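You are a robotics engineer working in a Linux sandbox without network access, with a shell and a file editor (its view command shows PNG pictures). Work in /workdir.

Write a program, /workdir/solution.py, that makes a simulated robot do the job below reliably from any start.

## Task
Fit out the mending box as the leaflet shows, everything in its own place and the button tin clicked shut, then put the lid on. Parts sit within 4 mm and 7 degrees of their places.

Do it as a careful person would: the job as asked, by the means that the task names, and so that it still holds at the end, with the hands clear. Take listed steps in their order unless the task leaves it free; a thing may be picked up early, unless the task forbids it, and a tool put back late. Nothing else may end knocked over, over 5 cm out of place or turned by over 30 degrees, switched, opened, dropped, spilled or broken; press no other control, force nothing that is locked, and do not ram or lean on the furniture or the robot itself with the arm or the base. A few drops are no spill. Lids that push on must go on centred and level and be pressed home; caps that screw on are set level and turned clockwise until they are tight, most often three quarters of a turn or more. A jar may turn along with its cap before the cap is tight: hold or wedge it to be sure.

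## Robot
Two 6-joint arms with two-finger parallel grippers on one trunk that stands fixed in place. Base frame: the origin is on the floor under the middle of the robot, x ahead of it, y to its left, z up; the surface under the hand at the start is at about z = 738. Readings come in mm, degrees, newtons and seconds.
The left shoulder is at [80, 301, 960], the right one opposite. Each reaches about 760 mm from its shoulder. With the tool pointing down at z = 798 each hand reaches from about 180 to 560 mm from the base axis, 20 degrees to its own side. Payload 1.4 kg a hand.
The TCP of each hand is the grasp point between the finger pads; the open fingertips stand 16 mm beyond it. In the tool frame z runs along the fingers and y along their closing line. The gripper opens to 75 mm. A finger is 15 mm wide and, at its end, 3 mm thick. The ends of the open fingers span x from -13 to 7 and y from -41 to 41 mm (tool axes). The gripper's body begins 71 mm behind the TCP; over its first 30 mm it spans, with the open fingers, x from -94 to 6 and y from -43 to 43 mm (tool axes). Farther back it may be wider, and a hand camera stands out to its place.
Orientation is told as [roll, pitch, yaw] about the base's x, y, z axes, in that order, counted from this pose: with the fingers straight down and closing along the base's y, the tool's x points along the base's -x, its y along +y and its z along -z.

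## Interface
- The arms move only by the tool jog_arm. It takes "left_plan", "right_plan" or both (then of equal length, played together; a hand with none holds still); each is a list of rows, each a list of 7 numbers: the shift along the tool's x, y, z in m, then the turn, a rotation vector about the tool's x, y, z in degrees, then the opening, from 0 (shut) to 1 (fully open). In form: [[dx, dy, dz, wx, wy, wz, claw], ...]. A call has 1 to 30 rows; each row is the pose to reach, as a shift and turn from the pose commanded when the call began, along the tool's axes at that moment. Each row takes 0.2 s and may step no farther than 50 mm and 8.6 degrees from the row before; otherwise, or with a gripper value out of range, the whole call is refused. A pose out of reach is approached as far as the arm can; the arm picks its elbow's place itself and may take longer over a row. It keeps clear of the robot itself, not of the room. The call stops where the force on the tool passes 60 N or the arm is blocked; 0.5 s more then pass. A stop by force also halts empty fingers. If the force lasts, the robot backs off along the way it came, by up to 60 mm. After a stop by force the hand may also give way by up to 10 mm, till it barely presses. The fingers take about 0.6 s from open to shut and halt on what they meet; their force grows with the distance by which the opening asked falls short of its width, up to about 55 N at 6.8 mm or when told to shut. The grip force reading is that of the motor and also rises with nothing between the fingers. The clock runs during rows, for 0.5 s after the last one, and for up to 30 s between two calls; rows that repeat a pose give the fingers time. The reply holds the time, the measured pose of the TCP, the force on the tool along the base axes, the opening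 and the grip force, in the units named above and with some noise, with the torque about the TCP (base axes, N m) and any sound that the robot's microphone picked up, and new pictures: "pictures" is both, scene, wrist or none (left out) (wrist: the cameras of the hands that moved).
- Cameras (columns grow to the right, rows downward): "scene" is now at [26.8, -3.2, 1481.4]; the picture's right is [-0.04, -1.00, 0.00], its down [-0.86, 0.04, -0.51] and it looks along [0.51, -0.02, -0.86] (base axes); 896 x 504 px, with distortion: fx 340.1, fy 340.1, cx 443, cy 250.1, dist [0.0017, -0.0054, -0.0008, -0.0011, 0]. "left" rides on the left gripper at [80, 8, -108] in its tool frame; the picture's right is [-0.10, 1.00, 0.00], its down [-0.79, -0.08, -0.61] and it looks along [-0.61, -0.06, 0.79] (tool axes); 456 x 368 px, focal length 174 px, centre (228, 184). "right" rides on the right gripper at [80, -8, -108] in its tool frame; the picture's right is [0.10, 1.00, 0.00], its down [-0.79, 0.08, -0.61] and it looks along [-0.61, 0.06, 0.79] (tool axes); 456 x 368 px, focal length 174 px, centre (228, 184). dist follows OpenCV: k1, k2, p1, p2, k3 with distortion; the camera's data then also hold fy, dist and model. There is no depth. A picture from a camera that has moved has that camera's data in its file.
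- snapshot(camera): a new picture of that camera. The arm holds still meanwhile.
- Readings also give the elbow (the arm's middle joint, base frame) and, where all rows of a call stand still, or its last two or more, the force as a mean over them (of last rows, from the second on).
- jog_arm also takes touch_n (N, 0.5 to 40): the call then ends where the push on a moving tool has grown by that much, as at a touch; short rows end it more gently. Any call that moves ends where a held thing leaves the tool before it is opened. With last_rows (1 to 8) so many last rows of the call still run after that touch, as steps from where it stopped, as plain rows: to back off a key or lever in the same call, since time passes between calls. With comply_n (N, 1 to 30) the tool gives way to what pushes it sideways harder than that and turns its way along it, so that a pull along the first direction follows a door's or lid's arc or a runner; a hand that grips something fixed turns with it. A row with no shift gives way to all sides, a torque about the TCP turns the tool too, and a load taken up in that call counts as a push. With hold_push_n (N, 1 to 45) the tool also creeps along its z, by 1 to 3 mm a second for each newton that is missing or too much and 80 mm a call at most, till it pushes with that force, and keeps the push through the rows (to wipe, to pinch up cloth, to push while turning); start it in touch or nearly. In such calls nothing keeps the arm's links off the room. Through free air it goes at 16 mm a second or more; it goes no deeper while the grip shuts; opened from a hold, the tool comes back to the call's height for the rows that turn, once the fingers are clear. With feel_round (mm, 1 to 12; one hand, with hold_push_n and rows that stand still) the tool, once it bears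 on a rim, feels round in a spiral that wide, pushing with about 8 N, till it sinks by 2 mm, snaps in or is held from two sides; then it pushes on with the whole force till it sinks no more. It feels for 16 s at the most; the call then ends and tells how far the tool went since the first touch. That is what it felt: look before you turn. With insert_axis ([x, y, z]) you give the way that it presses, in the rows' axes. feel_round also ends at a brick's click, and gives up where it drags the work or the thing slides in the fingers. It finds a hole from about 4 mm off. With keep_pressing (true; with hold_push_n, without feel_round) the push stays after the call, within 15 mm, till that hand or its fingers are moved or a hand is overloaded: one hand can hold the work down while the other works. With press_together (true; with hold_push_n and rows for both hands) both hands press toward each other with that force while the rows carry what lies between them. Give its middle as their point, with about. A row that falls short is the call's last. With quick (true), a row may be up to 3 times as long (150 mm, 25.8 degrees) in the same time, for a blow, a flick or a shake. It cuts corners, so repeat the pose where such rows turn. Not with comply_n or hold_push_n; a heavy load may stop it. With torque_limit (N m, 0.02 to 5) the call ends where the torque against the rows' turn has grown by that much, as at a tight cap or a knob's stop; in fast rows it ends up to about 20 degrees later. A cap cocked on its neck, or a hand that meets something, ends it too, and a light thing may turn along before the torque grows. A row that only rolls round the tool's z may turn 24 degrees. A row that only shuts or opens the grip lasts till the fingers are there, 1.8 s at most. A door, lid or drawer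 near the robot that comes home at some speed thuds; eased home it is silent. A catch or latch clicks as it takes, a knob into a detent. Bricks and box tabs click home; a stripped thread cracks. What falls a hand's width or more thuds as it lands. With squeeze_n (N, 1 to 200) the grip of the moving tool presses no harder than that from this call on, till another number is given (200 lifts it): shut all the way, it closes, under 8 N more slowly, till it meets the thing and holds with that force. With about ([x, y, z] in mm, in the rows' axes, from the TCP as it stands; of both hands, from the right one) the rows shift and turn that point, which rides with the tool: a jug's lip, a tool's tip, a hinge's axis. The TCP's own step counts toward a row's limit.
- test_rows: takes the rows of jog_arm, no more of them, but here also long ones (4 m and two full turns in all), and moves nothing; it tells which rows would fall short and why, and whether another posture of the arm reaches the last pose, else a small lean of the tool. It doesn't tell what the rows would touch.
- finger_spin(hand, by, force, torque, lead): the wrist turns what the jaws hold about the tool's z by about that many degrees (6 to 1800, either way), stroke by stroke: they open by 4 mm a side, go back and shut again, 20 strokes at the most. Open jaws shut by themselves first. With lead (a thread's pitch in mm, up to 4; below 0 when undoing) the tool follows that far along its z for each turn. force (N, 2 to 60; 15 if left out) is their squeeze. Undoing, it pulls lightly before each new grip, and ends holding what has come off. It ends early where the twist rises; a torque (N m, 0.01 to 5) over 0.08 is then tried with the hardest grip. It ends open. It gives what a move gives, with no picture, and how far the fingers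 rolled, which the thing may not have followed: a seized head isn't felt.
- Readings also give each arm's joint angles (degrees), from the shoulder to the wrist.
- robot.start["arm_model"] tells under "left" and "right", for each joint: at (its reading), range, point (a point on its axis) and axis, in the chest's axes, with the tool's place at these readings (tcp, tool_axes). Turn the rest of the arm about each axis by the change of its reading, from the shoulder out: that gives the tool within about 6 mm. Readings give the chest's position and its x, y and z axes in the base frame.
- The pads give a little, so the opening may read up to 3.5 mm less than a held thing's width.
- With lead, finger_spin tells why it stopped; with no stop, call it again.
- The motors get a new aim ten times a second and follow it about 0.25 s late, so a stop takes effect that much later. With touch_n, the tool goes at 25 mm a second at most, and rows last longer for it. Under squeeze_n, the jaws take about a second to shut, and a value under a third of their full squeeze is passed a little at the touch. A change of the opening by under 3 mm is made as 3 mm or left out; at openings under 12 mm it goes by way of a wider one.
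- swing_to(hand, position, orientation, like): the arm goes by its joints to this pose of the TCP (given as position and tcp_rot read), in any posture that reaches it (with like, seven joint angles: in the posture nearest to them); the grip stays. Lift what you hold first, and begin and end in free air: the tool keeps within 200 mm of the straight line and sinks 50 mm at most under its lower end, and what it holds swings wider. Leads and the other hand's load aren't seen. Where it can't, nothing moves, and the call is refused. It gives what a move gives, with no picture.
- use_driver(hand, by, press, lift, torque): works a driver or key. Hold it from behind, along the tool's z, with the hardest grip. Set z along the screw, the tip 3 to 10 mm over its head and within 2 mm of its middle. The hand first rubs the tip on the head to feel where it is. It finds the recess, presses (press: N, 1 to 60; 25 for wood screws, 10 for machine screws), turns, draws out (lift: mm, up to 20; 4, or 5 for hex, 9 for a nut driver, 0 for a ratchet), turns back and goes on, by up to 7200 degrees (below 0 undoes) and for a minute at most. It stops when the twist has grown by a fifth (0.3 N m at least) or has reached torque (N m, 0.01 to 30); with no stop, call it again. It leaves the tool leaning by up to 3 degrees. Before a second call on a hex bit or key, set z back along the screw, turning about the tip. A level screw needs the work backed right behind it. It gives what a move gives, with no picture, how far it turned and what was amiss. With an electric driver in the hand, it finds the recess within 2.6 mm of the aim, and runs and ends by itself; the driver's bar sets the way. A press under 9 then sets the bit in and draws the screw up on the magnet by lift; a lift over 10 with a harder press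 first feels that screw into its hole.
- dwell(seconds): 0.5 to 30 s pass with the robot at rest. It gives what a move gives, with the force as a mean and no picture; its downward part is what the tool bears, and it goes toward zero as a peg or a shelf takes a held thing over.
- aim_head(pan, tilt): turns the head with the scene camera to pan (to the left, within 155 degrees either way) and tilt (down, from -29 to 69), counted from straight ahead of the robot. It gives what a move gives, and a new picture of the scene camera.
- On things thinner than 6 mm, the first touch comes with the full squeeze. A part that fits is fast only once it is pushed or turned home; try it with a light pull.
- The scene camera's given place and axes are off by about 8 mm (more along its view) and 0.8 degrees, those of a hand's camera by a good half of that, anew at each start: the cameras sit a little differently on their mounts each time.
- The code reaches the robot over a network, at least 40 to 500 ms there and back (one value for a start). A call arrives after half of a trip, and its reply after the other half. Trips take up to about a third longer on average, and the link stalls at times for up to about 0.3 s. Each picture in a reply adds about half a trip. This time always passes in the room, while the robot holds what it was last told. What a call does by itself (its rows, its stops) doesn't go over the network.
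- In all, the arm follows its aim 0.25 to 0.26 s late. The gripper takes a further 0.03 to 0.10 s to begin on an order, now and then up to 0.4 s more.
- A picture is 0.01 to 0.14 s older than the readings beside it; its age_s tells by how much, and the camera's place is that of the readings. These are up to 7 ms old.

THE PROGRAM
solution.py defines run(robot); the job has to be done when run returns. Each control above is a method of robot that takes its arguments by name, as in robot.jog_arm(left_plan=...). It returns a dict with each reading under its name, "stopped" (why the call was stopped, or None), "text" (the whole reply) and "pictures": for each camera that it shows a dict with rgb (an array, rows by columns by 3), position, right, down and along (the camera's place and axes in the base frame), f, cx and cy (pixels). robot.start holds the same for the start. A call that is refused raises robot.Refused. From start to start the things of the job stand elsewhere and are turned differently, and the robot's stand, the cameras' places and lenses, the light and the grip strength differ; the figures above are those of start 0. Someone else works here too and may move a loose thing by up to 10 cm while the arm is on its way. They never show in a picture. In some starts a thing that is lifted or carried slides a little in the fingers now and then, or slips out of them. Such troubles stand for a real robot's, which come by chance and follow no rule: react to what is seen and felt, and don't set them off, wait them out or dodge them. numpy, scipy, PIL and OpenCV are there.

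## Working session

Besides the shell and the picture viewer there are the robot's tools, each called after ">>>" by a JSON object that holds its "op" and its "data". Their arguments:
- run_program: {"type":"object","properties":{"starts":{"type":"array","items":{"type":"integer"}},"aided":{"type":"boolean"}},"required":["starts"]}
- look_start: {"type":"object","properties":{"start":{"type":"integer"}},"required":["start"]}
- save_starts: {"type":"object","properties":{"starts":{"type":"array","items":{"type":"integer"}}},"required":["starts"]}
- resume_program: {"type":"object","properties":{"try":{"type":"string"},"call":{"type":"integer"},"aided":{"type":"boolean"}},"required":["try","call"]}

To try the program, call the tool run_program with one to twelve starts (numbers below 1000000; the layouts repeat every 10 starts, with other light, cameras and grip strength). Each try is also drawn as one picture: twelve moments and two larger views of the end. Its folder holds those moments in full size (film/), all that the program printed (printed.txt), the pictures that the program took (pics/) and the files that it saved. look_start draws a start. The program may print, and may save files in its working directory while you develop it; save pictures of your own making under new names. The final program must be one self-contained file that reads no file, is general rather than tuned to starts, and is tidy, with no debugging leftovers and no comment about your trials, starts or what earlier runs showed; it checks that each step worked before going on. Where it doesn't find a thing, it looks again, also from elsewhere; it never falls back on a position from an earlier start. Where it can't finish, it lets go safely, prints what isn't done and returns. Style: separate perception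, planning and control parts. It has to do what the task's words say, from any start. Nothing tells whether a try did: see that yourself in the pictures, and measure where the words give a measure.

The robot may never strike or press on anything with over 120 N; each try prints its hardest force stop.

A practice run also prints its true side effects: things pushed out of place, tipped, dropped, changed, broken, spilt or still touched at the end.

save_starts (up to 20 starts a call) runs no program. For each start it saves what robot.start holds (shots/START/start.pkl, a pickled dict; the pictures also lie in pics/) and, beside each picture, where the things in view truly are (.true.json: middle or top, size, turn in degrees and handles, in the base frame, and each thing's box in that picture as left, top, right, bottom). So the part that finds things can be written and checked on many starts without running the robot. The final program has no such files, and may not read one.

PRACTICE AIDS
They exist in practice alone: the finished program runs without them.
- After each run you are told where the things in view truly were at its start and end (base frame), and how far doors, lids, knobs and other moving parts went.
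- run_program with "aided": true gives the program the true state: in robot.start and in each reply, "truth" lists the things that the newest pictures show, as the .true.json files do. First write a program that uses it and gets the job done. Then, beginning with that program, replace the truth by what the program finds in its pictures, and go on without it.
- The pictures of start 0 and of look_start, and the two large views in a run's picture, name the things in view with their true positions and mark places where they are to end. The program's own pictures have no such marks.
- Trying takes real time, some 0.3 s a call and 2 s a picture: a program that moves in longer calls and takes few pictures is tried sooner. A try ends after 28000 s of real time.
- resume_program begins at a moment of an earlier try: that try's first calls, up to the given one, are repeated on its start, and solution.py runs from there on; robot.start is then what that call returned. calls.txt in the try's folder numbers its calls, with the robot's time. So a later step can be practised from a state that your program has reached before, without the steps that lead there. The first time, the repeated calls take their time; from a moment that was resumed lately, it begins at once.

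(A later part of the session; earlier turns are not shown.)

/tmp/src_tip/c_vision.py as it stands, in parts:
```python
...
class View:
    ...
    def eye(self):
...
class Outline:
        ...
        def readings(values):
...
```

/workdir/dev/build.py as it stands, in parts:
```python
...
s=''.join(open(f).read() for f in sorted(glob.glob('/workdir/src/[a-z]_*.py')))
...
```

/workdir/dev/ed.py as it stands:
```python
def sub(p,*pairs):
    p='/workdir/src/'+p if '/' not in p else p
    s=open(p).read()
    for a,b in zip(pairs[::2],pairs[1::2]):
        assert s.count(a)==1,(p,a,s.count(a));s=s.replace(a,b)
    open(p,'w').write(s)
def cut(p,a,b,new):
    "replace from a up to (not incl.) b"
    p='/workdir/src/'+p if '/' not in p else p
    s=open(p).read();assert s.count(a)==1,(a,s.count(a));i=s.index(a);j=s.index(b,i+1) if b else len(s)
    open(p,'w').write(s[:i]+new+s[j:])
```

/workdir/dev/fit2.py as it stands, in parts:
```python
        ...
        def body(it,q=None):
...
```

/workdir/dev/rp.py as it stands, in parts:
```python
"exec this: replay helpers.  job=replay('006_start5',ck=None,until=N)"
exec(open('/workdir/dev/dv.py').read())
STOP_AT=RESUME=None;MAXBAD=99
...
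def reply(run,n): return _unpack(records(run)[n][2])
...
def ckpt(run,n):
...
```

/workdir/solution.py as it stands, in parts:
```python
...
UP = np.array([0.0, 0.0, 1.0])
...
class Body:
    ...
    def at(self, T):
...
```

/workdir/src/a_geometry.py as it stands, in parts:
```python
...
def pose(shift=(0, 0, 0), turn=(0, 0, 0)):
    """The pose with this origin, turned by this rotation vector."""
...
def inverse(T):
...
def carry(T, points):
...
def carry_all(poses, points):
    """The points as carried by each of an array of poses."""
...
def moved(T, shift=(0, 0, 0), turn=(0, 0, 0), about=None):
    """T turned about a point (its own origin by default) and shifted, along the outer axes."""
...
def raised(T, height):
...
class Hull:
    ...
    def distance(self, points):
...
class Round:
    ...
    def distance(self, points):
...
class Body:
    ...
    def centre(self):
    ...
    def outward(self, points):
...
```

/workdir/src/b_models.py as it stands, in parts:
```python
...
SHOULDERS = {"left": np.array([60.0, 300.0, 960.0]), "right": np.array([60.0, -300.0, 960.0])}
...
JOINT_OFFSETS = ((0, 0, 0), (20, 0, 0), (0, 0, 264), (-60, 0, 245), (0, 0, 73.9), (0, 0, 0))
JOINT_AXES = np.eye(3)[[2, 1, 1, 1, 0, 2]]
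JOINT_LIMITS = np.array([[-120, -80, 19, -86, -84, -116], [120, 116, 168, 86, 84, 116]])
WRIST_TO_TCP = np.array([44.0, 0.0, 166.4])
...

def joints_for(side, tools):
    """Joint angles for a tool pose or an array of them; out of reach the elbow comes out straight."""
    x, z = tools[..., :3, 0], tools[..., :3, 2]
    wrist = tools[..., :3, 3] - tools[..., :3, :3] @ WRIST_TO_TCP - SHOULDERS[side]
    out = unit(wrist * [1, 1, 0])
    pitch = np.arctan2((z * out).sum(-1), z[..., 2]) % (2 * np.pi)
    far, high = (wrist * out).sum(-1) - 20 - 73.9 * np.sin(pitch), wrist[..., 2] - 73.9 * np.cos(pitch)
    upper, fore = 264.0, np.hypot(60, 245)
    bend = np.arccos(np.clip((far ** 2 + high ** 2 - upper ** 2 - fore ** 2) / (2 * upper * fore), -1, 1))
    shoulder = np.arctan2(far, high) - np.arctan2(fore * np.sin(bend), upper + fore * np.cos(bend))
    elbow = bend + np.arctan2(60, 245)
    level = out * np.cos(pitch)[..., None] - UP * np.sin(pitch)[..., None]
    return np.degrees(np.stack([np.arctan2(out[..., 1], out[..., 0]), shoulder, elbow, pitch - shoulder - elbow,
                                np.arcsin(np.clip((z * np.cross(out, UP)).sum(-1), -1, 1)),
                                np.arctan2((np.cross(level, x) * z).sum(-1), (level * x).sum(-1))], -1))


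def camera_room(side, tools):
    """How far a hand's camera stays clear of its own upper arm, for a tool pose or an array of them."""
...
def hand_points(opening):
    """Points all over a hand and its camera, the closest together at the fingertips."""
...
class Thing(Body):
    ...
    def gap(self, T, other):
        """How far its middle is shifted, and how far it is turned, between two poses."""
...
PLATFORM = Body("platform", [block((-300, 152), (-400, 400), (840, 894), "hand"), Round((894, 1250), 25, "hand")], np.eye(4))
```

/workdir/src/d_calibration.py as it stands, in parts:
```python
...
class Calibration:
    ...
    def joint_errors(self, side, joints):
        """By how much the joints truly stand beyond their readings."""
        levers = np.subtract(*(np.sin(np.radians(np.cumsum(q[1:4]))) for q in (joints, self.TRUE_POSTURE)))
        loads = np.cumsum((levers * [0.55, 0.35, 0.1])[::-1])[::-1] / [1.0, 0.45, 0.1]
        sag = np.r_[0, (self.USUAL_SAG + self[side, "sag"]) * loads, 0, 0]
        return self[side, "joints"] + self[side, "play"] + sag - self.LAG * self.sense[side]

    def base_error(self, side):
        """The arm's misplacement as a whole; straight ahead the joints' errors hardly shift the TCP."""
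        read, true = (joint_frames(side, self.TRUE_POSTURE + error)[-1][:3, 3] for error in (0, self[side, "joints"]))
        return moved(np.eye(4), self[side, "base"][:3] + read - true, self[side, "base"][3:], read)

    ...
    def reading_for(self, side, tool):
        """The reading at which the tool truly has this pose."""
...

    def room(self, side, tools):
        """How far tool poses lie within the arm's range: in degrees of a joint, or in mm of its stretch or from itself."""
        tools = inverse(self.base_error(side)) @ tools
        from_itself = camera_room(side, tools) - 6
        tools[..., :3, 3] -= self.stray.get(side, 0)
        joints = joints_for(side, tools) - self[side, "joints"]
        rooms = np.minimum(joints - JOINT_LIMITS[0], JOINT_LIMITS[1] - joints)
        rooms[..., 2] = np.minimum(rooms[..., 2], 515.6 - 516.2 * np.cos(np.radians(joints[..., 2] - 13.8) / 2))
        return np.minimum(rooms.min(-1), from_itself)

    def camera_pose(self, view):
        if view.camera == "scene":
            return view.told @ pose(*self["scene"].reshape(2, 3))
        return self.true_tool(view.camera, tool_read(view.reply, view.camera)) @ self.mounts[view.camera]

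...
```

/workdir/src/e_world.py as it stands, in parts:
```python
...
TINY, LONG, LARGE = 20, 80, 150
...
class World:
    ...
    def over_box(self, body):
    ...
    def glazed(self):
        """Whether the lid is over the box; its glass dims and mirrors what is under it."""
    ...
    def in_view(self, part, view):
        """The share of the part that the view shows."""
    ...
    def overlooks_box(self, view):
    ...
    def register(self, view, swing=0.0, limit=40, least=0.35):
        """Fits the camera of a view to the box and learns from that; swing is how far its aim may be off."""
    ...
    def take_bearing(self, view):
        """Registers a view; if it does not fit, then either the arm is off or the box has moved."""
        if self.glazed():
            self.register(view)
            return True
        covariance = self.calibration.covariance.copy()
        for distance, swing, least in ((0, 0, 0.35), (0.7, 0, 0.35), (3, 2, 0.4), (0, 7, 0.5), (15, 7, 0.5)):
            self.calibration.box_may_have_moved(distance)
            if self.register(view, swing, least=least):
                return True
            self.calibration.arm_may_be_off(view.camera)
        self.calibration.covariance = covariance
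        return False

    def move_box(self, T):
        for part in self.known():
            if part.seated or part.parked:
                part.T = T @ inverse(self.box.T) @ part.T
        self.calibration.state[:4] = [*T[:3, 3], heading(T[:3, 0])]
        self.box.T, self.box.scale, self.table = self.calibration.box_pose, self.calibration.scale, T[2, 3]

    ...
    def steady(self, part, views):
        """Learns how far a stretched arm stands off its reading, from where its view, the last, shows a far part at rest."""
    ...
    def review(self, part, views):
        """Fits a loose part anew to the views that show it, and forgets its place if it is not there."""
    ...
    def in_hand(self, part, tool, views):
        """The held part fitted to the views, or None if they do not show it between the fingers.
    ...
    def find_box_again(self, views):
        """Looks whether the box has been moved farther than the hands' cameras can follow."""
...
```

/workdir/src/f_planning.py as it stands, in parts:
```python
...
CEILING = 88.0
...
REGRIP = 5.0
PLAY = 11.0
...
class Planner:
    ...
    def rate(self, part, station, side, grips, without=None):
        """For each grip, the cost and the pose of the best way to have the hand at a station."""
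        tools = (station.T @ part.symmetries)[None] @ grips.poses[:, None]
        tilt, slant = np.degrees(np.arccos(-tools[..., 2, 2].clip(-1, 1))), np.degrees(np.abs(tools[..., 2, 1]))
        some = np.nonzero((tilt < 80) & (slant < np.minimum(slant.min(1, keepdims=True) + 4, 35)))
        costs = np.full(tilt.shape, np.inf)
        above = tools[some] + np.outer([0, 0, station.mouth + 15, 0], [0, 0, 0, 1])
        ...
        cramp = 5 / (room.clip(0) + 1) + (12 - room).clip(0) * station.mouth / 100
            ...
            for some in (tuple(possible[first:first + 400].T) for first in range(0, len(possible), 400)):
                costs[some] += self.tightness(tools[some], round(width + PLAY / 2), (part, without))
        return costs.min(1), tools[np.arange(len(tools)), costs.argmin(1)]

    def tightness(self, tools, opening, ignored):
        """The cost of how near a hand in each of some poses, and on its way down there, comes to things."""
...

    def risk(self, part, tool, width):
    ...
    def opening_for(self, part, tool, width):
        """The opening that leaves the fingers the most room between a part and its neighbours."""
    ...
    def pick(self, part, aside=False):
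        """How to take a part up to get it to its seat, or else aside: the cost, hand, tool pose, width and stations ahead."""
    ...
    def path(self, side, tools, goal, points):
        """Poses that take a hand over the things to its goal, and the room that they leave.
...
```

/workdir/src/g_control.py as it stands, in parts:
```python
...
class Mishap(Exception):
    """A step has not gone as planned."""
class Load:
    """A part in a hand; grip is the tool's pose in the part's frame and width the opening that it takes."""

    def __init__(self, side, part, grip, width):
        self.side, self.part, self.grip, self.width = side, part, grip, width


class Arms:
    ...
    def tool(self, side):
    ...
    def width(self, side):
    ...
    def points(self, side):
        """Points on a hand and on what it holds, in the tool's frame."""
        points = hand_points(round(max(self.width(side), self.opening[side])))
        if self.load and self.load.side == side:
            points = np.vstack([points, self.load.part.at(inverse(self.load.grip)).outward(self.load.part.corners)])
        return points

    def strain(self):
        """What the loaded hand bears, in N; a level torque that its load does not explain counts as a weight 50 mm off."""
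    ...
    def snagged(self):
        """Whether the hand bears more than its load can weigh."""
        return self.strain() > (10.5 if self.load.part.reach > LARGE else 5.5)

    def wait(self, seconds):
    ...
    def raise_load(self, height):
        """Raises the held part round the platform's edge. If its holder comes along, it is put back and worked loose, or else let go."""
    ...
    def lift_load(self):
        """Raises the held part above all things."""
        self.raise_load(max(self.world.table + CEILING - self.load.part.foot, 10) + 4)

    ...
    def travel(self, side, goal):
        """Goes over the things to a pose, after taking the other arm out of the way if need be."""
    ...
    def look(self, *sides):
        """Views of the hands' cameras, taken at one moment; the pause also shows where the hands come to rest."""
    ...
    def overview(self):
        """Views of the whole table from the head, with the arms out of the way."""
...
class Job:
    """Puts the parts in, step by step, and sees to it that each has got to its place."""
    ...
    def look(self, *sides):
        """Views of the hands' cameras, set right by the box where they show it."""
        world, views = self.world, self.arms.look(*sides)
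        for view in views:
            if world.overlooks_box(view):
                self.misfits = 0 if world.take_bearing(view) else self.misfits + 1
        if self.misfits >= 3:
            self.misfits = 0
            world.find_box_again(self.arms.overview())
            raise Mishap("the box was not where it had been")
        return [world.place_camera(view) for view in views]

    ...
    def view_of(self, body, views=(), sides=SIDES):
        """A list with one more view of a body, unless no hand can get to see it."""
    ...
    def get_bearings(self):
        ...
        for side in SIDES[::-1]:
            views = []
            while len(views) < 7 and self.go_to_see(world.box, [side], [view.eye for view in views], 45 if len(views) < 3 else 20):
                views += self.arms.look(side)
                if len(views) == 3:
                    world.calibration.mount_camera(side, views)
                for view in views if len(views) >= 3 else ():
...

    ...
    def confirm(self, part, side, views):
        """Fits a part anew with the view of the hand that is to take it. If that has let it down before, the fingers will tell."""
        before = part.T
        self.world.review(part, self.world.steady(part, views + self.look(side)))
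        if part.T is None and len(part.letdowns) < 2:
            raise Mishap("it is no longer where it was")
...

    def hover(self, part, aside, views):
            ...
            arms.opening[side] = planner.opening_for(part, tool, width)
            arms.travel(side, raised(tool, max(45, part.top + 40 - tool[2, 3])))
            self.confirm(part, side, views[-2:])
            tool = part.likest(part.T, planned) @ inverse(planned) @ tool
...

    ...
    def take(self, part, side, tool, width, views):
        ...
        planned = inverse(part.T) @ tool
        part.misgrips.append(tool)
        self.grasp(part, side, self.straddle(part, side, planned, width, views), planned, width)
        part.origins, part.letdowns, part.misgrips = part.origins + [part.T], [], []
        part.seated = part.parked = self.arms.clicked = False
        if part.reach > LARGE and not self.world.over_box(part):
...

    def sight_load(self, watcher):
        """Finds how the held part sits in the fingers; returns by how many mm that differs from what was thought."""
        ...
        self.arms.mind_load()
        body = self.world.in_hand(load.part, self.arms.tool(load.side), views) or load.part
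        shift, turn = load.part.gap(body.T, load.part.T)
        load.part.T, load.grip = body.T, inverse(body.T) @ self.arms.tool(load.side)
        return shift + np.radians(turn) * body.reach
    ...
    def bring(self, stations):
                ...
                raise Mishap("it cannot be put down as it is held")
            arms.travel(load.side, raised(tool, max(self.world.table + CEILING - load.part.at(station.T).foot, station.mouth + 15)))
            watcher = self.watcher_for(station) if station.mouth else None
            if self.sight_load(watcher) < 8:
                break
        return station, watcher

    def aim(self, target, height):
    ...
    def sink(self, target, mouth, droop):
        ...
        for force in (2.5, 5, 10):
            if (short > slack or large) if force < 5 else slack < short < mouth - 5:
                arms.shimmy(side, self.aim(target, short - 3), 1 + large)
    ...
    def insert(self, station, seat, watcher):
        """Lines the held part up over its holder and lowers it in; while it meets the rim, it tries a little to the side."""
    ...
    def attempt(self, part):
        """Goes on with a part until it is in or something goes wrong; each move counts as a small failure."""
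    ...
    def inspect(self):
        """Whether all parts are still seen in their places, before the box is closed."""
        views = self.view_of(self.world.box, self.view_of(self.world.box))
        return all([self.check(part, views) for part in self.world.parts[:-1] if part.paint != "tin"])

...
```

```bash
cd /workdir && cat > /tmp/e1.py <<'E'
import sys;sys.path.insert(0,'/workdir/dev')
from ed import *
sub('b_models.py','''def joints_for(side, tools):''','''def tools_for(side, joints):
    """The tool's poses for rows of joint angles."""
    tools = pose(SHOULDERS[side])
    for offset, axis, angles in zip(JOINT_OFFSETS, JOINT_AXES, joints.T):
        steps = np.tile(pose(offset), (len(angles), 1, 1))
        steps[:, :3, :3] = Rotation.from_rotvec(np.outer(angles, axis), degrees=True).as_matrix()
        tools = tools @ steps
    return tools @ pose(WRIST_TO_TCP)


def joints_for(side, tools):''')
cut('d_calibration.py','    def room(self, side, tools):','    def camera_pose','''    def joint_readings(self, side, tools):
        """Roughly what the joints read when the tool truly has each of some poses."""
        tools = inverse(self.base_error(side)) @ tools
        tools[..., :3, 3] -= self.stray.get(side, 0)
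        return joints_for(side, tools) - self[side, "joints"]

    def room(self, side, tools):
        """How far tool poses lie within the arm's range: in degrees of a joint, or in mm of its stretch or from itself."""
        joints = self.joint_readings(side, tools)
        rooms = np.minimum(joints - JOINT_LIMITS[0], JOINT_LIMITS[1] - joints)
        rooms[..., 2] = np.minimum(rooms[..., 2], 515.6 - 516.2 * np.cos(np.radians(joints[..., 2] - 13.8) / 2))
        return np.minimum(rooms.min(-1), camera_room(side, inverse(self.base_error(side)) @ tools) - 6)

''')
sub('f_planning.py','''                costs[some] += self.tightness(tools[some], round(width + PLAY / 2), (part, without))
''','''                costs[some] += self.tightness(tools[some], round(width + PLAY / 2), (part, without))
                costs[some] += 10 * self.trespass(side, tools[some], round(width + PLAY))
''','''    def tightness(self, tools, opening, ignored):''','''    def trespass(self, side, tools, opening):
        """By how many mm a hand on its way down to each of some poses comes nearer to the platform than the robot lets it."""
        points = carry_all(tools_for(side, self.world.calibration.joint_readings(side, tools)), hand_points(opening))
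        low, high = PLATFORM.bounds[0]
        return (10 - np.linalg.norm(points - points.clip(low - 90 * UP, high), axis=-1).min(1)).clip(0)

    def tightness(self, tools, opening, ignored):''')
sub('e_world.py','''            self.register(view)
            return True
''','''            return self.register(view) or view.agreement > 0.3
''','''            if part.seated or part.parked:
                part.T = T @''','''            if self.over_box(part):
                part.T = T @''')
sub('g_control.py','''    """A part in a hand; grip is the tool's pose in the part's frame and width the opening that it takes."""
''','''    """A part in a hand.

    grip is the tool's pose in the part's frame, width the opening that it takes, and sag how far its weight may pull it down.
    """
''','''        self.side, self.part, self.grip, self.width = side, part, grip, width
''','''        self.side, self.part, self.grip, self.width = side, part, grip, width
        self.sag, self.seen = 35.0 * (part.reach > LARGE), True
''','''        """Points on a hand and on what it holds, in the tool's frame."""
        points = hand_points(round(max(self.width(side), self.opening[side])))
        if self.load and self.load.side == side:
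            points = np.vstack([points, self.load.part.at(inverse(self.load.grip)).outward(self.load.part.corners)])
''','''        """Points on a hand and on what it holds, also as that may sag, in the tool's frame."""
        load, points = self.load, hand_points(round(max(self.width(side), self.opening[side])))
        if load and load.side == side:
            held = load.part.at(inverse(load.grip))
            points = np.vstack([points, *(held.outward(held.corners - drop * UP) for drop in {0, load.sag})])
''','''        """Whether the hand bears more than its load can weigh."""
        return self.strain() > (10.5 if self.load.part.reach > LARGE else 5.5)
''','''        """Whether the hand bears more than its load accounts for. With a heavy load, only half of the weight counts."""
        if self.load.sag:
            return self.strain() + self.reply[self.load.side + "_contact_force"][2] / 2 > 8
        return self.strain() > 5.5
''','''self.raise_load(max(self.world.table + CEILING - self.load.part.foot, 10) + 4)''','''self.raise_load(max(self.world.table + CEILING + self.load.sag - self.load.part.foot, 10) + 4)''',
'''        world, views = self.world, self.arms.look(*sides)
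        for view in views:
            if world.overlooks_box(view):
                self.misfits = 0 if world.take_bearing(view) else self.misfits + 1
        if self.misfits >= 3:
            self.misfits = 0
            world.find_box_again(self.arms.overview())
''','''        world, load, views = self.world, self.arms.load, self.arms.look(*sides)
        for view in views:
            if world.overlooks_box(view):
                self.misfits = 0 if world.take_bearing(view) or world.glazed() and not load else self.misfits + 1
        if self.misfits >= 3:
            self.misfits = 0
            if not (load and load.sag):
                world.find_box_again(self.arms.overview())
''','''        before = part.T
        self.world.review(part, self.world.steady(part, views + self.look(side)))
''','''        before, views = part.T, self.world.steady(part, views + self.look(side))
        if self.world.in_view(part, views[-1]) > 0.3:
            self.world.review(part, views)
''','''            arms.travel(side, raised(tool, max(45, part.top + 40 - tool[2, 3])))
''','''            part.misgrips.append(tool)
            arms.travel(side, raised(tool, max(45, part.top + 40 - tool[2, 3])))
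            part.misgrips.pop()
''','''raised(tool, max(self.world.table + CEILING - load.part.at(station.T).foot, station.mouth + 15)))''',
'''raised(tool, max(self.world.table + CEILING - load.part.at(station.T).foot, station.mouth + 15) + load.sag))''',
'''        body = self.world.in_hand(load.part, self.arms.tool(load.side), views) or load.part
        shift, turn = load.part.gap(body.T, load.part.T)
''','''        body = self.world.in_hand(load.part, self.arms.tool(load.side), views) or load.part
        load.seen, (shift, turn) = body is not load.part, load.part.gap(body.T, load.part.T)
''','''else slack < short < mouth - 5:''','''else slack < short < mouth - 5 and part.reach > TINY:''',
'''            self.sight_load(watcher)
        raise Mishap("it does not go into its holder")''','''            self.sight_load(watcher)
            if not arms.load.seen:
                break
        raise Mishap("it does not go into its holder")''',
'''        views = self.view_of(self.world.box, self.view_of(self.world.box))
''','''        views = []
        for _ in range(5):
            if sum(view.registered for view in views[-2:]) < 2:
                views = self.view_of(self.world.box, views)
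''')
E
python /tmp/e1.py && cat dev/dv.py && cat > /tmp/b3.py <<'E'
exec(open('/workdir/dev/rp.py').read())
job=ckpt('047_start44',694);w,pl=job.world,job.planner
p=[q for q in w.parts if q.name=='gold thimble'][0];print(p.centre,p.T[:3,2])
T0=p.T
for dx in (-4,-2,0,2,4,6):
    p.T=moved(T0,(dx,0,0));p.failures=0
    t=time.time();c,side,T,wd,st=pl.pick(p)
    if T is None: print(dx,'none');continue
    P=carry(w.calibration.reading_for(side,T),hand_points(round(wd+11)))
    print(dx,c,side,wd,min(PLATFORM.distance(P+UP*h,100).min() for h in range(0,100,10)),pl.trespass(side,T[None],round(wd+11)),len(st),pl.opening_for(p,T,wd),pl.risk(p,T,wd))
E
python /tmp/b3.py
```

```text
import sys,glob,pickle,time,json,os
os.environ['OMP_NUM_THREADS']=os.environ['OPENBLAS_NUM_THREADS']='1'
sys.path.insert(0,'/workdir/dev')
from mont import mont
for f in sorted(glob.glob('/workdir/src/[a-z]_*.py')): exec(compile(open(f).read(),f,'exec'),globals())
np.set_printoptions(suppress=True,linewidth=200,precision=2)
def render(view,bodies,s=1):
    W,H=view.size*s
    g=np.stack(np.meshgrid((np.arange(W)+.5)/s-.5,(np.arange(H)+.5)/s-.5),-1)
    return np.clip(trace(bodies,view.eye,view.rays(g).reshape(-1,3))[1],0,255).reshape(H,W,3).astype(np.uint8)
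def overlay(view,bodies,s=3,box=None,others=(),gain=1.0,col=(0,255,255)):
    x0,y0,x1,y1=box if box is not None else (0,0,*view.size)
    M=np.array([[s,0,-x0*s+(s-1)/2],[0,s,-y0*s+(s-1)/2]],float)
    im=cv2.warpAffine(np.clip(view.rgb*gain,0,255).astype(np.uint8),M,(int((x1-x0)*s),int((y1-y0)*s)),flags=cv2.INTER_CUBIC)
    for b in bodies:
        P,Tn=b.edges(view.eye);w=b.outward(P);d=np.linalg.norm(w-view.eye,axis=1)
        k=(trace(list(bodies)+list(others),view.eye,unit(w-view.eye))[0]>d-.3)&view.shows(view.project(w))
        for p,q in zip(view.project(b.outward(P[k]-.6*Tn[k])),view.project(b.outward(P[k]+.6*Tn[k]))):
            cv2.line(im,tuple(np.int32((M@[*p,1])*16).tolist()),tuple(np.int32((M@[*q,1])*16).tolist()),col,1,cv2.LINE_AA,4)
    return im
def around(view,P,r):
    c=view.project(np.asarray(P,float));return (c[0]-r,c[1]-r,c[0]+r,c[1]+r)
def tcp(o,side):
    T=np.eye(4);T[:3,:3]=Rotation.from_euler('xyz',o[side+'_tcp_rot'],degrees=True).as_matrix()@np.diag([-1.,1,-1]);T[:3,3]=o[side+'_position'];return T
_L={}
def getlog(s):
    if s not in _L: _L.clear();_L[s]=pickle.load(open(f'/workdir/runs/004_start{s}/log.pkl' if s<10 else '/workdir/runs/003_start3/log.pkl','rb'))
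    return _L[s]
def getview(s,i):
    global CAL
    if 'CAL' not in globals(): CAL=pickle.load(open('/workdir/dev/cal1.pkl','rb'))
    o=getlog(s)[i];(c,p),=o['pictures'].items();v=View(p,c);T,B,sc=CAL[s]['T'][i];T=inverse(B)@T;T[:3,3]*=CAL[s]['scale']/sc;v.T=CAL[s]['box']@T;v.scale=CAL[s]['scale'];v.table=CAL[s]['box'][2,3]
    v.hand=[Body('hand',finger_solids(o[c+'_grip_width'])+palm_solids(75),v.T@inverse(CAL[s]['mounts'][c]))] if c!='scene' else [];return v
def patch(view,P,size=80,n=240,gain=1.15):
    "upright virtual view"
    z=unit(P-view.eye);x=unit(np.cross(z,UP));d=length(P-view.eye)
    w=View(dict(f=n*d/size,cx=n/2,cy=n/2,rgb=np.zeros((n,n,3)),right=x,down=np.cross(z,x),along=z,position=view.eye))
    g=np.stack(np.meshgrid(np.arange(n),np.arange(n)),-1)
    w.rgb=np.clip(cv2.remap(view.rgb,np.float32(view.project(view.eye+w.rays(g)*d)),None,cv2.INTER_CUBIC)*gain,0,255);return w
def truth(s,upto=45):
    T={}
    for o in getlog(s)[:upto]:
        for t in o.get('truth',[]): T[t['name']]=t
    return T

def oldworld(s):
    "World on the exploration logs, cameras from cal1"
    v=getview(s,5);w=World(getlog(s)[0]);w.calibration.state[4]=v.scale;w.move_box(CAL[s]['box'])
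    def V(i):
        v=getview(s,i);v.reply=getlog(s)[i];v.hands=v.hand+[b for c in SIDES if c!=v.camera for b in limb_bodies(c,tcp(v.reply,c))+[hand_body(75).at(tcp(v.reply,c))]];return v
    return w,V
def tname(n): return {'box lid':'mending box lid','box':'mending box'}.get(n,n.replace(' reel',' thread reel').rstrip(' 12'))
def terr(p,L):
    E=[(length((p.centre-t['centre'])),t) for t in L if t['name']==tname(p.name)]
    return min(E,key=lambda e:e[0]) if E else (-1,None)
def short(n): return ''.join(x[:3].capitalize() for x in n.replace('needle ','').split())
[184.7 342.2 764.1] [ 1.   0.2 -0.1]
 694     0s  pick gold thimble cost 55.4 left [190. 345. 773.] tilt 41 width 19.253402616420672 stations 1 [0.7s]
-4 55.384657234234496 left 19.253402616420672 14.661714094414208 [0.] 1 35.0 48.18573212475914
 694     0s  pick gold thimble cost 43.7 left [191. 344. 774.] tilt 34 width 19.253402616420672 stations 1 [0.5s]
-2 43.735750197555824 left 19.253402616420672 12.79652526080315 [0.] 1 30.0 34.35874873741065
 694     0s  pick gold thimble cost 54.0 left [191. 344. 773.] tilt 41 width 19.253402616420672 stations 1 [0.5s]
0 54.01141137632243 left 19.253402616420672 15.662672973702144 [0.] 1 39.0 46.674575536149625
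 694     0s  pick gold thimble cost 66.5 left [191. 343. 770.] tilt 41 width 19.253402616420672 stations 71 [8.0s]
2 66.51854033172407 left 19.253402616420672 15.053367963232034 [0.] 71 39.0 59.70654634349232
 694     0s  pick gold thimble cost 45.8 right [193. 328. 775.] tilt 53 width 22.895938246554312 stations 71 [7.9s]
4 45.79538082419409 right 22.895938246554312 9.548858213415684 [1.1] 71 38.0 6.3434110042001235
 694     0s  pick gold thimble cost 33.9 right [195. 328. 775.] tilt 53 width 22.895938246554312 stations 71 [8.1s]
6 33.94901094304946 right 22.895938246554312 11.54973958085509 [0.] 71 38.0 5.229038793176207
```

```bash
cd /workdir && python /tmp/b2.py 2>&1 | cut -c1-200
```

```text
[184.7 342.2 764.1] [ 1.   0.2 -0.1] [-132.3 -117.7   16. ] [[ 1.  -0.2  0. ]
 [ 0.2  1.   0. ]
 [ 0.   0.   1. ]]
6 46
[20.2  4.5 10.3 24.3 27.7 20.7 18.3] [187.8 342.6 775.8] [ 21.1  20.1 141.5  37.6  -8.  -42.5]
[20.3  4.6 11.7 25.9 27.7 21.9 18.3] [188.  343.1 775.7] [ 22.5  22.  139.9  39.   -6.8 -41.4]
[20.8  5.1  7.1 22.7 27.7 19.8 18.3] [187.6 342.1 775.8] [ 19.6  18.2 143.1  36.2  -9.3 -43.6]
[20.8  5.1 11.3 27.5 27.7 23.3 18.3] [188.2 343.5 775.6] [ 23.8  23.9 138.3  40.4  -5.7 -40.4]
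[22.5  6.8 10.9 29.2 27.7 24.8 18.3] [188.4 344.  775.4] [ 25.1  25.9 136.6  41.9  -4.6 -39.4]
[23.9  8.2  8.7 27.1 27.7 21.8 13.3] [187.6 344.5 775.5] [ 27.7  23.7 138.9  39.2  -1.7 -34.3]
10 28
[20.2  4.5 10.3 24.3 27.7 20.7 18.3] [187.8 342.6 775.8] [ 21.1  20.1 141.5  37.6  -8.  -42.5]
[20.3  4.6 11.7 25.9 27.7 21.9 18.3] [188.  343.1 775.7] [ 22.5  22.  139.9  39.   -6.8 -41.4]
[20.8  5.1 11.3 27.5 27.7 23.3 18.3] [188.2 343.5 775.6] [ 23.8  23.9 138.3  40.4  -5.7 -40.4]
[22.5  6.8 10.9 29.2 27.7 24.8 18.3] [188.4 344.  775.4] [ 25.1  25.9 136.6  41.9  -4.6 -39.4]
[25.9 10.2 10.5 30.8 27.7 26.5 18.3] [188.6 344.4 775.3] [ 26.3  28.  135.   43.4  -3.5 -38.5]
[33.7 18.  10.4 28.9 27.7 23.8 13.3] [187.8 345.  775.4] [ 28.8  25.9 137.1  40.8  -0.7 -33.4]
14 7
[47.4 46.7 17.3 29.4 19.3 39.6  7.5] [191.9 343.  770.1] [ 13.2  44.1 121.2  54.   -5.4  -5.2]
[47.9 46.7 16.3 31.  19.3 41.5 -0. ] [191.5 343.8 773.1] [ 16.3  45.6 119.3  56.6  -1.3   1.5]
[50.6 49.9 14.3 29.7 19.3 39.  -0. ] [191.7 343.8 770.1] [ 16.3  43.8 121.2  53.9  -1.3   1.6]
[53.8 52.6 16.9 27.4 19.3 39.6  7.5] [191.4 342.4 773.4] [ 13.1  43.4 121.4  54.5  -5.4  -5.3]
[56.1 55.4 16.7 32.8 19.3 41.5 -0. ] [191.9 343.9 769.9] [ 16.3  46.2 119.   56.2  -1.3   1.5]
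[58.2 57.  14.4 23.7 19.3 37.2  7.5] [191.  342.3 773.7] [ 12.9  40.9 123.7  52.3  -5.5  -5.2]
[-1.7  7.9 -5. ]
```

```bash
cd /workdir && cat /tmp/x2.py && cat dev/build.py && python - <<'E'
import sys;sys.path.insert(0,'/workdir/dev')
from ed import *
sub('f_planning.py','''        some = np.nonzero((tilt < 80) & (slant < np.minimum(slant.min(1, keepdims=True) + 4, 35)))
''','''        allowed = np.minimum(slant.min(1) + np.where(grips.flaws > 2 * REGRIP, 20, 4), 35)
        some = np.nonzero((tilt < 80) & (slant < allowed[:, None]))
''','''        """For each grip, the cost and the pose of the best way to have the hand at a station."""
''','''        """For each grip, the cost and the pose of the best way to have the hand at a station.

        The fingers close along as level a line as they can, except in grips that are a last resort anyway.
        """
''')
E
python /tmp/b3.py
```

```text
_fo=Job.fit_out
def _exp(s):
    s.world.furniture=s.world.furniture[:2];p={p.name:p for p in s.world.parts}[PART];p.failures=0
    while not p.seated: s.attempt(p)
    raise KeyboardInterrupt
Job.fit_out=_exp
PART='black reel'
"build.py final | build.py [stop=NAME] [resume=runs/x/ckN.pkl]"
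import sys,glob,os
s=''.join(open(f).read() for f in sorted(glob.glob('/workdir/src/[a-z]_*.py')))
a=dict(x.split('=',1) for x in sys.argv[1:] if '=' in x)
if 'final' not in sys.argv:
    s=s.replace('import copy\n',"import os;os.environ['OMP_NUM_THREADS']=os.environ['OPENBLAS_NUM_THREADS']='1';import copy\n",1)
    s+=f"\nMAXT={a.get('maxt',5000)};MAXBAD={a.get('bad',4)};STOP_AT={a.get('stop')!r};RESUME={a.get('resume') and os.path.abspath(a['resume'])!r}\n"+open('/workdir/dev/wrap.py').read().replace("exec(open('/workdir/dev/hooks.py').read())",open('/workdir/dev/hooks.py').read())
    if 'extra' in a: s+='\n'+open(a['extra']).read()
compile(s,'solution.py','exec');open('/workdir/solution.py','w').write(s);print(len(s.split('\n')),'lines')
[184.7 342.2 764.1] [ 1.   0.2 -0.1]
 694     0s  pick gold thimble cost 55.4 left [190. 345. 773.] tilt 41 width 19.253402616420672 stations 71 [14.6s]
-4 55.384657234234496 left 19.253402616420672 14.661714094414208 [0.] 71 35.0 48.18573212475914
 694     0s  pick gold thimble cost 41.2 left [186. 344. 776.] tilt 23 width 27.683270789015673 stations 71 [14.7s]
-2 41.23537621773505 left 27.683270789015673 7.1814648796373035 [0.] 71 36.0 5.730660360939982
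 694     0s  pick gold thimble cost 40.6 left [188. 344. 776.] tilt 23 width 27.683270789015673 stations 71 [13.5s]
0 40.6433111585613 left 27.683270789015673 9.21517765458384 [0.] 71 36.0 5.141382307922499
 694     0s  pick gold thimble cost 37.9 left [190. 342. 776.] tilt 20 width 27.683270789015673 stations 71 [12.9s]
2 37.8917825173904 left 27.683270789015673 9.121444150407484 [0.] 71 36.0 4.630214894444049
 694     0s  pick gold thimble cost 37.5 left [192. 342. 776.] tilt 20 width 27.683270789015673 stations 71 [12.3s]
4 37.52793361427341 left 27.683270789015673 11.13471822742423 [0.] 71 36.0 4.270165979187207
 694     0s  pick gold thimble cost 33.9 right [195. 328. 775.] tilt 53 width 22.895938246554312 stations 71 [12.8s]
6 33.94901094304946 right 22.895938246554312 11.54973958085509 [0.] 71 38.0 5.229038793176207
```

```bash
cd /workdir && cp /tmp/src_bak11/d_calibration.py /tmp/d_old.py && diff <(sed -n 1,60p /tmp/d_old.py) <(sed -n 1,60p src/d_calibration.py); cp /tmp/d_old.py src/d_calibration.py && python - <<'E'
import sys;sys.path.insert(0,'/workdir/dev')
from ed import *
cut('d_calibration.py','        """By how much the joints truly stand beyond their readings."""','    def base_error','''        """By how much the joints truly stand beyond their readings, for one row of them or many."""
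        levers = np.subtract(*(np.sin(np.radians(np.cumsum(q[..., 1:4], -1))) for q in (joints, self.TRUE_POSTURE)))
        loads = (levers * [0.55, 0.35, 0.1]) @ np.tri(3) / [1.0, 0.45, 0.1]
        sag = ((self.USUAL_SAG + self[side, "sag"]) * loads) @ np.eye(6)[1:4]
        return self[side, "joints"] + self[side, "play"] + sag - self.LAG * self.sense[side]

''')
sub('d_calibration.py','''    def room(self, side, tools):''','''    def readings_for(self, side, tools):
        """Nearly the same for an array of poses."""
        joints = joints_for(side, inverse(self.base_error(side)) @ tools @ inverse(pose(*self[side, "tool"].reshape(2, 3))))
        return tools_for(side, joints - self.joint_errors(side, joints))

    def room(self, side, tools):''')
sub('f_planning.py','carry_all(tools_for(side, self.world.calibration.joint_readings(side, tools)), hand_points(opening))','carry_all(self.world.calibration.readings_for(side, tools), hand_points(opening))')
E
cat >> /tmp/b3.py <<'E'
q=np.array([10,20,100,50,5,5.]);c=w.calibration
levers = np.subtract(*(np.sin(np.radians(np.cumsum(x[1:4]))) for x in (q, c.TRUE_POSTURE)))
loads = np.cumsum((levers * [0.55, 0.35, 0.1])[::-1])[::-1] / [1.0, 0.45, 0.1]
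print(c['left','joints']+c['left','play']+np.r_[0, (c.USUAL_SAG + c['left', "sag"]) * loads, 0, 0]-c.LAG*c.sense['left']-c.joint_errors('left',q))
E
sed -i 's/(-4,-2,0,2,4,6)/(-2,0,2,4)/' /tmp/b3.py; python /tmp/b3.py; diff /tmp/d_old.py src/d_calibration.py | wc -l
```

```text
[184.7 342.2 764.1] [ 1.   0.2 -0.1]
 694     0s  pick gold thimble cost 43.7 left [191. 344. 774.] tilt 34 width 19.253402616420672 stations 1 [0.8s]
-2 43.735750197555824 left 19.253402616420672 12.79652526080315 [0.] 1 30.0 34.35874873741065
 694     0s  pick gold thimble cost 49.9 left [188. 344. 776.] tilt 23 width 27.683270789015673 stations 71 [13.6s]
0 49.90152576657461 left 27.683270789015673 9.21517765458384 [0.9] 71 36.0 5.141382307922499
 694     0s  pick gold thimble cost 40.6 left [190. 344. 776.] tilt 23 width 27.683270789015673 stations 71 [14.0s]
2 40.63985770666617 left 27.683270789015673 11.248263584712191 [0.] 71 36.0 5.140639515415164
 694     0s  pick gold thimble cost 35.1 right [193. 328. 775.] tilt 53 width 22.895938246554312 stations 71 [13.1s]
4 35.06042796353955 right 22.895938246554312 9.548858213415684 [0.] 71 38.0 6.3434110042001235
[0. 0. 0. 0. 0. 0.]
16
```

```bash
cd /workdir && sed -i 's/return (10 - np.linalg.norm(points - points.clip/return (9 - np.linalg.norm(points - points.clip/' src/f_planning.py && cat > /tmp/x3.py <<'E'
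def _exp(s):
    P={p.name:p for p in s.world.parts}
    Job.inspect=lambda s:True
    for n in (('gold thimble','silver thimble') if s.world.box.centre[1]>160 else ('box lid',)):
        p=P[n]
        while not p.seated and p.failures<7: s.attempt(p)
    raise KeyboardInterrupt
Job.fit_out=_exp
E
python dev/build.py bad=7 maxt=4000 extra=/tmp/x3.py
```

```text
3008 lines
```

>>> {"op": "run_program", "data": {"starts": [44,104,114,124,134,49], "aided": true}}

```text
start 44: the program ran to its end; ended at 1358 s after 431 calls; force stops 0; side effects: none; picture: runs/048_start44/film.png
truly, at the start (base frame, mm): mending box middle [389.0, 184.0, 779.0], turned -80.0 degrees; long divider middle [406.0, -73.0, 776.0], turned 11.0 degrees; short divider middle [348.0, -22.0, 776.0], turned 13.0 degrees; short divider middle [419.0, -39.0, 776.0], turned 11.0 degrees; mending box lid middle [425.0, -197.0, 795.0], turned 11.0 degrees; white thread reel middle [364.0, 389.0, 782.0], turned -80.0 degrees; yellow thread reel middle [254.0, 384.0, 782.0], turned 66.0 degrees; red thread reel middle [387.0, 684.0, 776.0], turned 64.0 degrees; green thread reel middle [339.0, 527.0, 782.0], turned -80.0 degrees; blue thread reel middle [500.0, 467.0, 776.0], turned -9.0 degrees; black thread reel middle [485.0, 691.0, 776.0], turned 16.0 degrees; gold thimble middle [189.0, 343.0, 764.0], turned -77.0 degrees; green needle case middle [278.0, 466.0, 788.0], turned -125.0 degrees; purple needle case middle [248.0, 582.0, 788.0], turned -80.0 degrees; pin cushion middle [326.0, 596.0, 783.0], turned -80.0 degrees; button tin middle [351.0, 458.0, 779.0], turned -80.0 degrees
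truly, at the end (base frame, mm): mending box middle [389.0, 184.0, 779.0], turned -80.0 degrees; long divider middle [406.0, -73.0, 776.0], turned 11.0 degrees; short divider middle [348.0, -22.0, 776.0], turned 13.0 degrees; short divider middle [419.0, -39.0, 776.0], turned 11.0 degrees; mending box lid middle [425.0, -197.0, 795.0], turned 11.0 degrees; white thread reel middle [365.0, 388.0, 782.0], turned -79.0 degrees; yellow thread reel middle [180.0, 685.0, 776.0], turned -9.0 degrees; red thread reel middle [387.0, 684.0, 776.0], turned 64.0 degrees; green thread reel middle [339.0, 526.0, 782.0], turned -79.0 degrees; blue thread reel middle [500.0, 467.0, 776.0], turned -9.0 degrees; black thread reel middle [551.0, 615.0, 776.0], turned 28.0 degrees; gold thimble middle [365.0, 296.0, 801.0], turned -75.0 degrees; silver thimble middle [374.0, 255.0, 801.0], turned 24.0 degrees; green needle case middle [278.0, 464.0, 788.0], turned -125.0 degrees; pin cushion middle [326.0, 595.0, 783.0], turned -79.0 degrees; button tin middle [352.0, 457.0, 779.0], turned -79.0 degrees
stopped

start 104: the program ran to its end; ended at 758 s after 233 calls; force stops 0; side effects: none; picture: runs/048_start104/film.png
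truly, at the start (base frame, mm): mending box middle [389.0, 184.0, 779.0], turned -80.0 degrees; long divider middle [406.0, -73.0, 776.0], turned 11.0 degrees; short divider middle [348.0, -22.0, 776.0], turned 13.0 degrees; short divider middle [419.0, -39.0, 776.0], turned 11.0 degrees; mending box lid middle [426.0, -197.0, 795.0], turned 11.0 degrees; white thread reel middle [364.0, 389.0, 782.0], turned -80.0 degrees; yellow thread reel middle [254.0, 384.0, 782.0], turned 66.0 degrees; red thread reel middle [387.0, 684.0, 776.0], turned 64.0 degrees; green thread reel middle [339.0, 527.0, 782.0], turned -80.0 degrees; blue thread reel middle [500.0, 467.0, 776.0], turned -9.0 degrees; black thread reel middle [485.0, 691.0, 776.0], turned 16.0 degrees; gold thimble middle [189.0, 343.0, 764.0], turned -77.0 degrees; silver thimble middle [150.0, 527.0, 767.0], turned 135.0 degrees; green needle case middle [278.0, 466.0, 788.0], turned -125.0 degrees; purple needle case middle [248.0, 582.0, 788.0], turned -80.0 degrees; pin cushion middle [326.0, 596.0, 783.0], turned -80.0 degrees
truly, at the end (base frame, mm): mending box middle [389.0, 184.0, 779.0], turned -80.0 degrees; long divider middle [406.0, -73.0, 776.0], turned 11.0 degrees; short divider middle [348.0, -22.0, 776.0], turned 13.0 degrees; short divider middle [419.0, -39.0, 776.0], turned 11.0 degrees; mending box lid middle [426.0, -197.0, 795.0], turned 11.0 degrees; white thread reel middle [365.0, 387.0, 782.0], turned -79.0 degrees; yellow thread reel middle [256.0, 57.0, 776.0], turned -114.0 degrees; red thread reel middle [387.0, 684.0, 776.0], turned 64.0 degrees; green thread reel middle [338.0, 525.0, 782.0], turned -79.0 degrees; blue thread reel middle [500.0, 467.0, 776.0],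 turned -9.0 degrees; black thread reel middle [485.0, 691.0, 776.0], turned 16.0 degrees; gold thimble middle [365.0, 296.0, 801.0], turned -173.0 degrees; silver thimble middle [372.0, 256.0, 801.0], turned -16.0 degrees; green needle case middle [278.0, 462.0, 788.0], turned -124.0 degrees; pin cushion middle [324.0, 594.0, 783.0], turned -79.0 degrees; button tin middle [351.0, 456.0, 779.0], turned -79.0 degrees
stopped

start 114: the program ran to its end; ended at 1027 s after 322 calls; force stops 0; side effects: none; picture: runs/048_start114/film.png
truly, at the start (base frame, mm): mending box middle [389.0, 184.0, 779.0], turned -80.0 degrees; long divider middle [406.0, -73.0, 776.0], turned 11.0 degrees; short divider middle [348.0, -22.0, 776.0], turned 13.0 degrees; short divider middle [419.0, -39.0, 776.0], turned 11.0 degrees; mending box lid middle [425.0, -197.0, 795.0], turned 11.0 degrees; white thread reel middle [364.0, 389.0, 782.0], turned -80.0 degrees; yellow thread reel middle [254.0, 384.0, 782.0], turned 66.0 degrees; red thread reel middle [387.0, 684.0, 776.0], turned 64.0 degrees; green thread reel middle [339.0, 527.0, 782.0], turned -80.0 degrees; blue thread reel middle [500.0, 467.0, 776.0], turned -9.0 degrees; black thread reel middle [485.0, 691.0, 776.0], turned 16.0 degrees; gold thimble middle [189.0, 343.0, 764.0], turned -77.0 degrees; green needle case middle [278.0, 466.0, 788.0], turned -125.0 degrees; purple needle case middle [248.0, 582.0, 788.0], turned -80.0 degrees; pin cushion middle [326.0, 596.0, 783.0], turned -80.0 degrees; button tin middle [351.0, 458.0, 779.0], turned -80.0 degrees
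truly, at the end (base frame, mm): mending box middle [389.0, 184.0, 779.0], turned -80.0 degrees; long divider middle [406.0, -73.0, 776.0], turned 11.0 degrees; short divider middle [348.0, -22.0, 776.0], turned 13.0 degrees; short divider middle [419.0, -39.0, 776.0], turned 11.0 degrees; mending box lid middle [425.0, -197.0, 795.0], turned 11.0 degrees; white thread reel middle [364.0, 389.0, 782.0], turned -80.0 degrees; yellow thread reel middle [254.0, 384.0, 782.0], turned 66.0 degrees; red thread reel middle [387.0, 684.0, 776.0], turned 64.0 degrees; green thread reel middle [339.0, 527.0, 782.0], turned -80.0 degrees; blue thread reel middle [500.0, 467.0, 776.0], turned -9.0 degrees; black thread reel middle [485.0, 691.0, 776.0], turned 16.0 degrees; gold thimble middle [189.0, 343.0, 764.0], turned -77.0 degrees; silver thimble middle [150.0, 527.0, 767.0], turned 135.0 degrees; green needle case middle [278.0, 466.0, 788.0], turned -125.0 degrees; purple needle case middle [248.0, 582.0, 788.0], turned -80.0 degrees; pin cushion middle [326.0, 596.0, 783.0], turned -80.0 degrees
stopped

start 124: the program ran to its end; ended at 1133 s after 346 calls; force stops 0; side effects: none; picture: runs/048_start124/film.png
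truly, at the start (base frame, mm): mending box middle [389.0, 184.0, 779.0], turned -80.0 degrees; long divider middle [406.0, -73.0, 776.0], turned 11.0 degrees; short divider middle [348.0, -22.0, 776.0], turned 13.0 degrees; short divider middle [419.0, -39.0, 776.0], turned 11.0 degrees; mending box lid middle [425.0, -197.0, 795.0], turned 11.0 degrees; white thread reel middle [364.0, 389.0, 782.0], turned -80.0 degrees; yellow thread reel middle [254.0, 384.0, 782.0], turned 66.0 degrees; red thread reel middle [387.0, 684.0, 776.0], turned 64.0 degrees; green thread reel middle [339.0, 527.0, 782.0], turned -80.0 degrees; blue thread reel middle [500.0, 467.0, 776.0], turned -9.0 degrees; black thread reel middle [485.0, 691.0, 776.0], turned 16.0 degrees; gold thimble middle [189.0, 343.0, 764.0], turned -77.0 degrees; silver thimble middle [150.0, 527.0, 767.0], turned 135.0 degrees; green needle case middle [278.0, 466.0, 788.0], turned -125.0 degrees; purple needle case middle [248.0, 582.0, 788.0], turned -80.0 degrees; pin cushion middle [326.0, 596.0, 783.0], turned -80.0 degrees
truly, at the end (base frame, mm): mending box middle [389.0, 184.0, 779.0], turned -80.0 degrees; long divider middle [406.0, -73.0, 776.0], turned 11.0 degrees; short divider middle [348.0, -22.0, 776.0], turned 13.0 degrees; short divider middle [419.0, -39.0, 776.0], turned 11.0 degrees; mending box lid middle [425.0, -197.0, 795.0], turned 11.0 degrees; white thread reel middle [364.0, 389.0, 782.0], turned -80.0 degrees; red thread reel middle [387.0, 684.0, 776.0], turned 64.0 degrees; blue thread reel middle [500.0, 467.0, 776.0], turned -9.0 degrees; black thread reel middle [485.0, 691.0, 776.0], turned 16.0 degrees; gold thimble middle [189.0, 343.0, 764.0], turned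 -77.0 degrees; purple needle case middle [248.0, 582.0, 788.0], turned -80.0 degrees; pin cushion middle [326.0, 596.0, 783.0], turned -80.0 degrees; button tin middle [351.0, 458.0, 779.0], turned -80.0 degrees; tape measure middle [205.0, 451.0, 781.0], turned -110.0 degrees; darning mushroom middle [260.0, 513.0, 788.0], turned -80.0 degrees; notions tray middle [303.0, 489.0, 767.0], turned -80.0 degrees
stopped

start 134: the program ran to its end; ended at 750 s after 258 calls; force stops 0; side effects: none; picture: runs/048_start134/film.png
truly, at the start (base frame, mm): mending box middle [389.0, 184.0, 779.0], turned -80.0 degrees; long divider middle [406.0, -73.0, 776.0], turned 11.0 degrees; short divider middle [348.0, -22.0, 776.0], turned 13.0 degrees; short divider middle [419.0, -39.0, 776.0], turned 11.0 degrees; mending box lid middle [425.0, -197.0, 795.0], turned 11.0 degrees; white thread reel middle [364.0, 389.0, 782.0], turned -80.0 degrees; yellow thread reel middle [254.0, 384.0, 782.0], turned 66.0 degrees; red thread reel middle [387.0, 684.0, 776.0], turned 64.0 degrees; green thread reel middle [339.0, 527.0, 782.0], turned -80.0 degrees; blue thread reel middle [500.0, 467.0, 776.0], turned -9.0 degrees; black thread reel middle [485.0, 691.0, 776.0], turned 16.0 degrees; gold thimble middle [188.0, 343.0, 764.0], turned -77.0 degrees; silver thimble middle [150.0, 527.0, 767.0], turned 135.0 degrees; green needle case middle [278.0, 466.0, 788.0], turned -125.0 degrees; purple needle case middle [248.0, 582.0, 788.0], turned -80.0 degrees; pin cushion middle [326.0, 596.0, 783.0], turned -80.0 degrees
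truly, at the end (base frame, mm): mending box middle [389.0, 184.0, 779.0], turned -80.0 degrees; long divider middle [406.0, -73.0, 776.0], turned 11.0 degrees; short divider middle [348.0, -22.0, 776.0], turned 13.0 degrees; short divider middle [419.0, -39.0, 776.0], turned 11.0 degrees; mending box lid middle [425.0, -197.0, 795.0], turned 11.0 degrees; white thread reel middle [365.0, 387.0, 782.0], turned -79.0 degrees; yellow thread reel middle [178.0, 683.0, 776.0], turned -9.0 degrees; red thread reel middle [387.0, 684.0, 776.0], turned 64.0 degrees; green thread reel middle [338.0, 525.0, 782.0], turned -79.0 degrees; blue thread reel middle [500.0, 467.0, 776.0], turned -9.0 degrees; black thread reel middle [485.0, 691.0, 776.0], turned 16.0 degrees; gold thimble middle [366.0, 296.0, 801.0], turned -172.0 degrees; silver thimble middle [372.0, 257.0, 801.0], turned -26.0 degrees; green needle case middle [278.0, 463.0, 788.0], turned -125.0 degrees; pin cushion middle [325.0, 594.0, 783.0], turned -79.0 degrees; button tin middle [352.0, 456.0, 779.0], turned -79.0 degrees
stopped

start 49: the program ran to its end; ended at 329 s after 106 calls; force stops 0; side effects: none; picture: runs/048_start49/film.png
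truly, at the start (base frame, mm): mending box middle [539.0, 122.0, 770.0], turned 11.0 degrees; long divider middle [570.0, -145.0, 768.0], turned 11.0 degrees; short divider middle [512.0, -100.0, 768.0], turned 11.0 degrees; short divider middle [612.0, -109.0, 768.0], turned 11.0 degrees; mending box lid middle [591.0, -252.0, 780.0], turned 11.0 degrees; white thread reel middle [452.0, 326.0, 773.0], turned -157.0 degrees; yellow thread reel middle [372.0, 382.0, 773.0], turned -37.0 degrees; red thread reel middle [720.0, 567.0, 767.0], turned 147.0 degrees; green thread reel middle [530.0, 451.0, 773.0], turned -93.0 degrees; blue thread reel middle [577.0, 318.0, 773.0], turned -59.0 degrees; black thread reel middle [538.0, 590.0, 767.0], turned 102.0 degrees; gold thimble middle [340.0, 303.0, 755.0], turned 94.0 degrees; silver thimble middle [399.0, 562.0, 757.0], turned 114.0 degrees; green needle case middle [429.0, 370.0, 779.0], turned 169.0 degrees; purple needle case middle [475.0, 522.0, 779.0], turned 121.0 degrees; pin cushion middle [534.0, 522.0, 775.0], turned -93.0 degrees
truly, at the end (base frame, mm): mending box middle [543.0, 125.0, 770.0], turned 11.0 degrees; long divider middle [570.0, -145.0, 768.0], turned 11.0 degrees; short divider middle [512.0, -100.0, 768.0], turned 11.0 degrees; short divider middle [612.0, -109.0, 768.0], turned 11.0 degrees; mending box lid middle [544.0, 125.0, 823.0], turned 11.0 degrees; white thread reel middle [452.0, 326.0, 773.0], turned -157.0 degrees; yellow thread reel middle [372.0, 382.0, 773.0], turned -37.0 degrees; blue thread reel middle [577.0, 318.0, 773.0], turned -59.0 degrees; gold thimble middle [340.0, 303.0, 755.0], turned 94.0 degrees; silver thimble middle [399.0, 562.0, 757.0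], turned 114.0 degrees; button tin middle [526.0, 380.0, 770.0], turned -93.0 degrees; tape measure middle [383.0, 303.0, 772.0], turned 1.0 degrees; button tin lid middle [373.0, 532.0, 752.0], turned -93.0 degrees; divider tray middle [583.0, -213.0, 748.0], turned -79.0 degrees; mending box leaflet middle [857.0, 235.0, 862.0], turned -93.0 degrees; notions tray middle [486.0, 422.0, 758.0], turned -93.0 degrees
stopped
```

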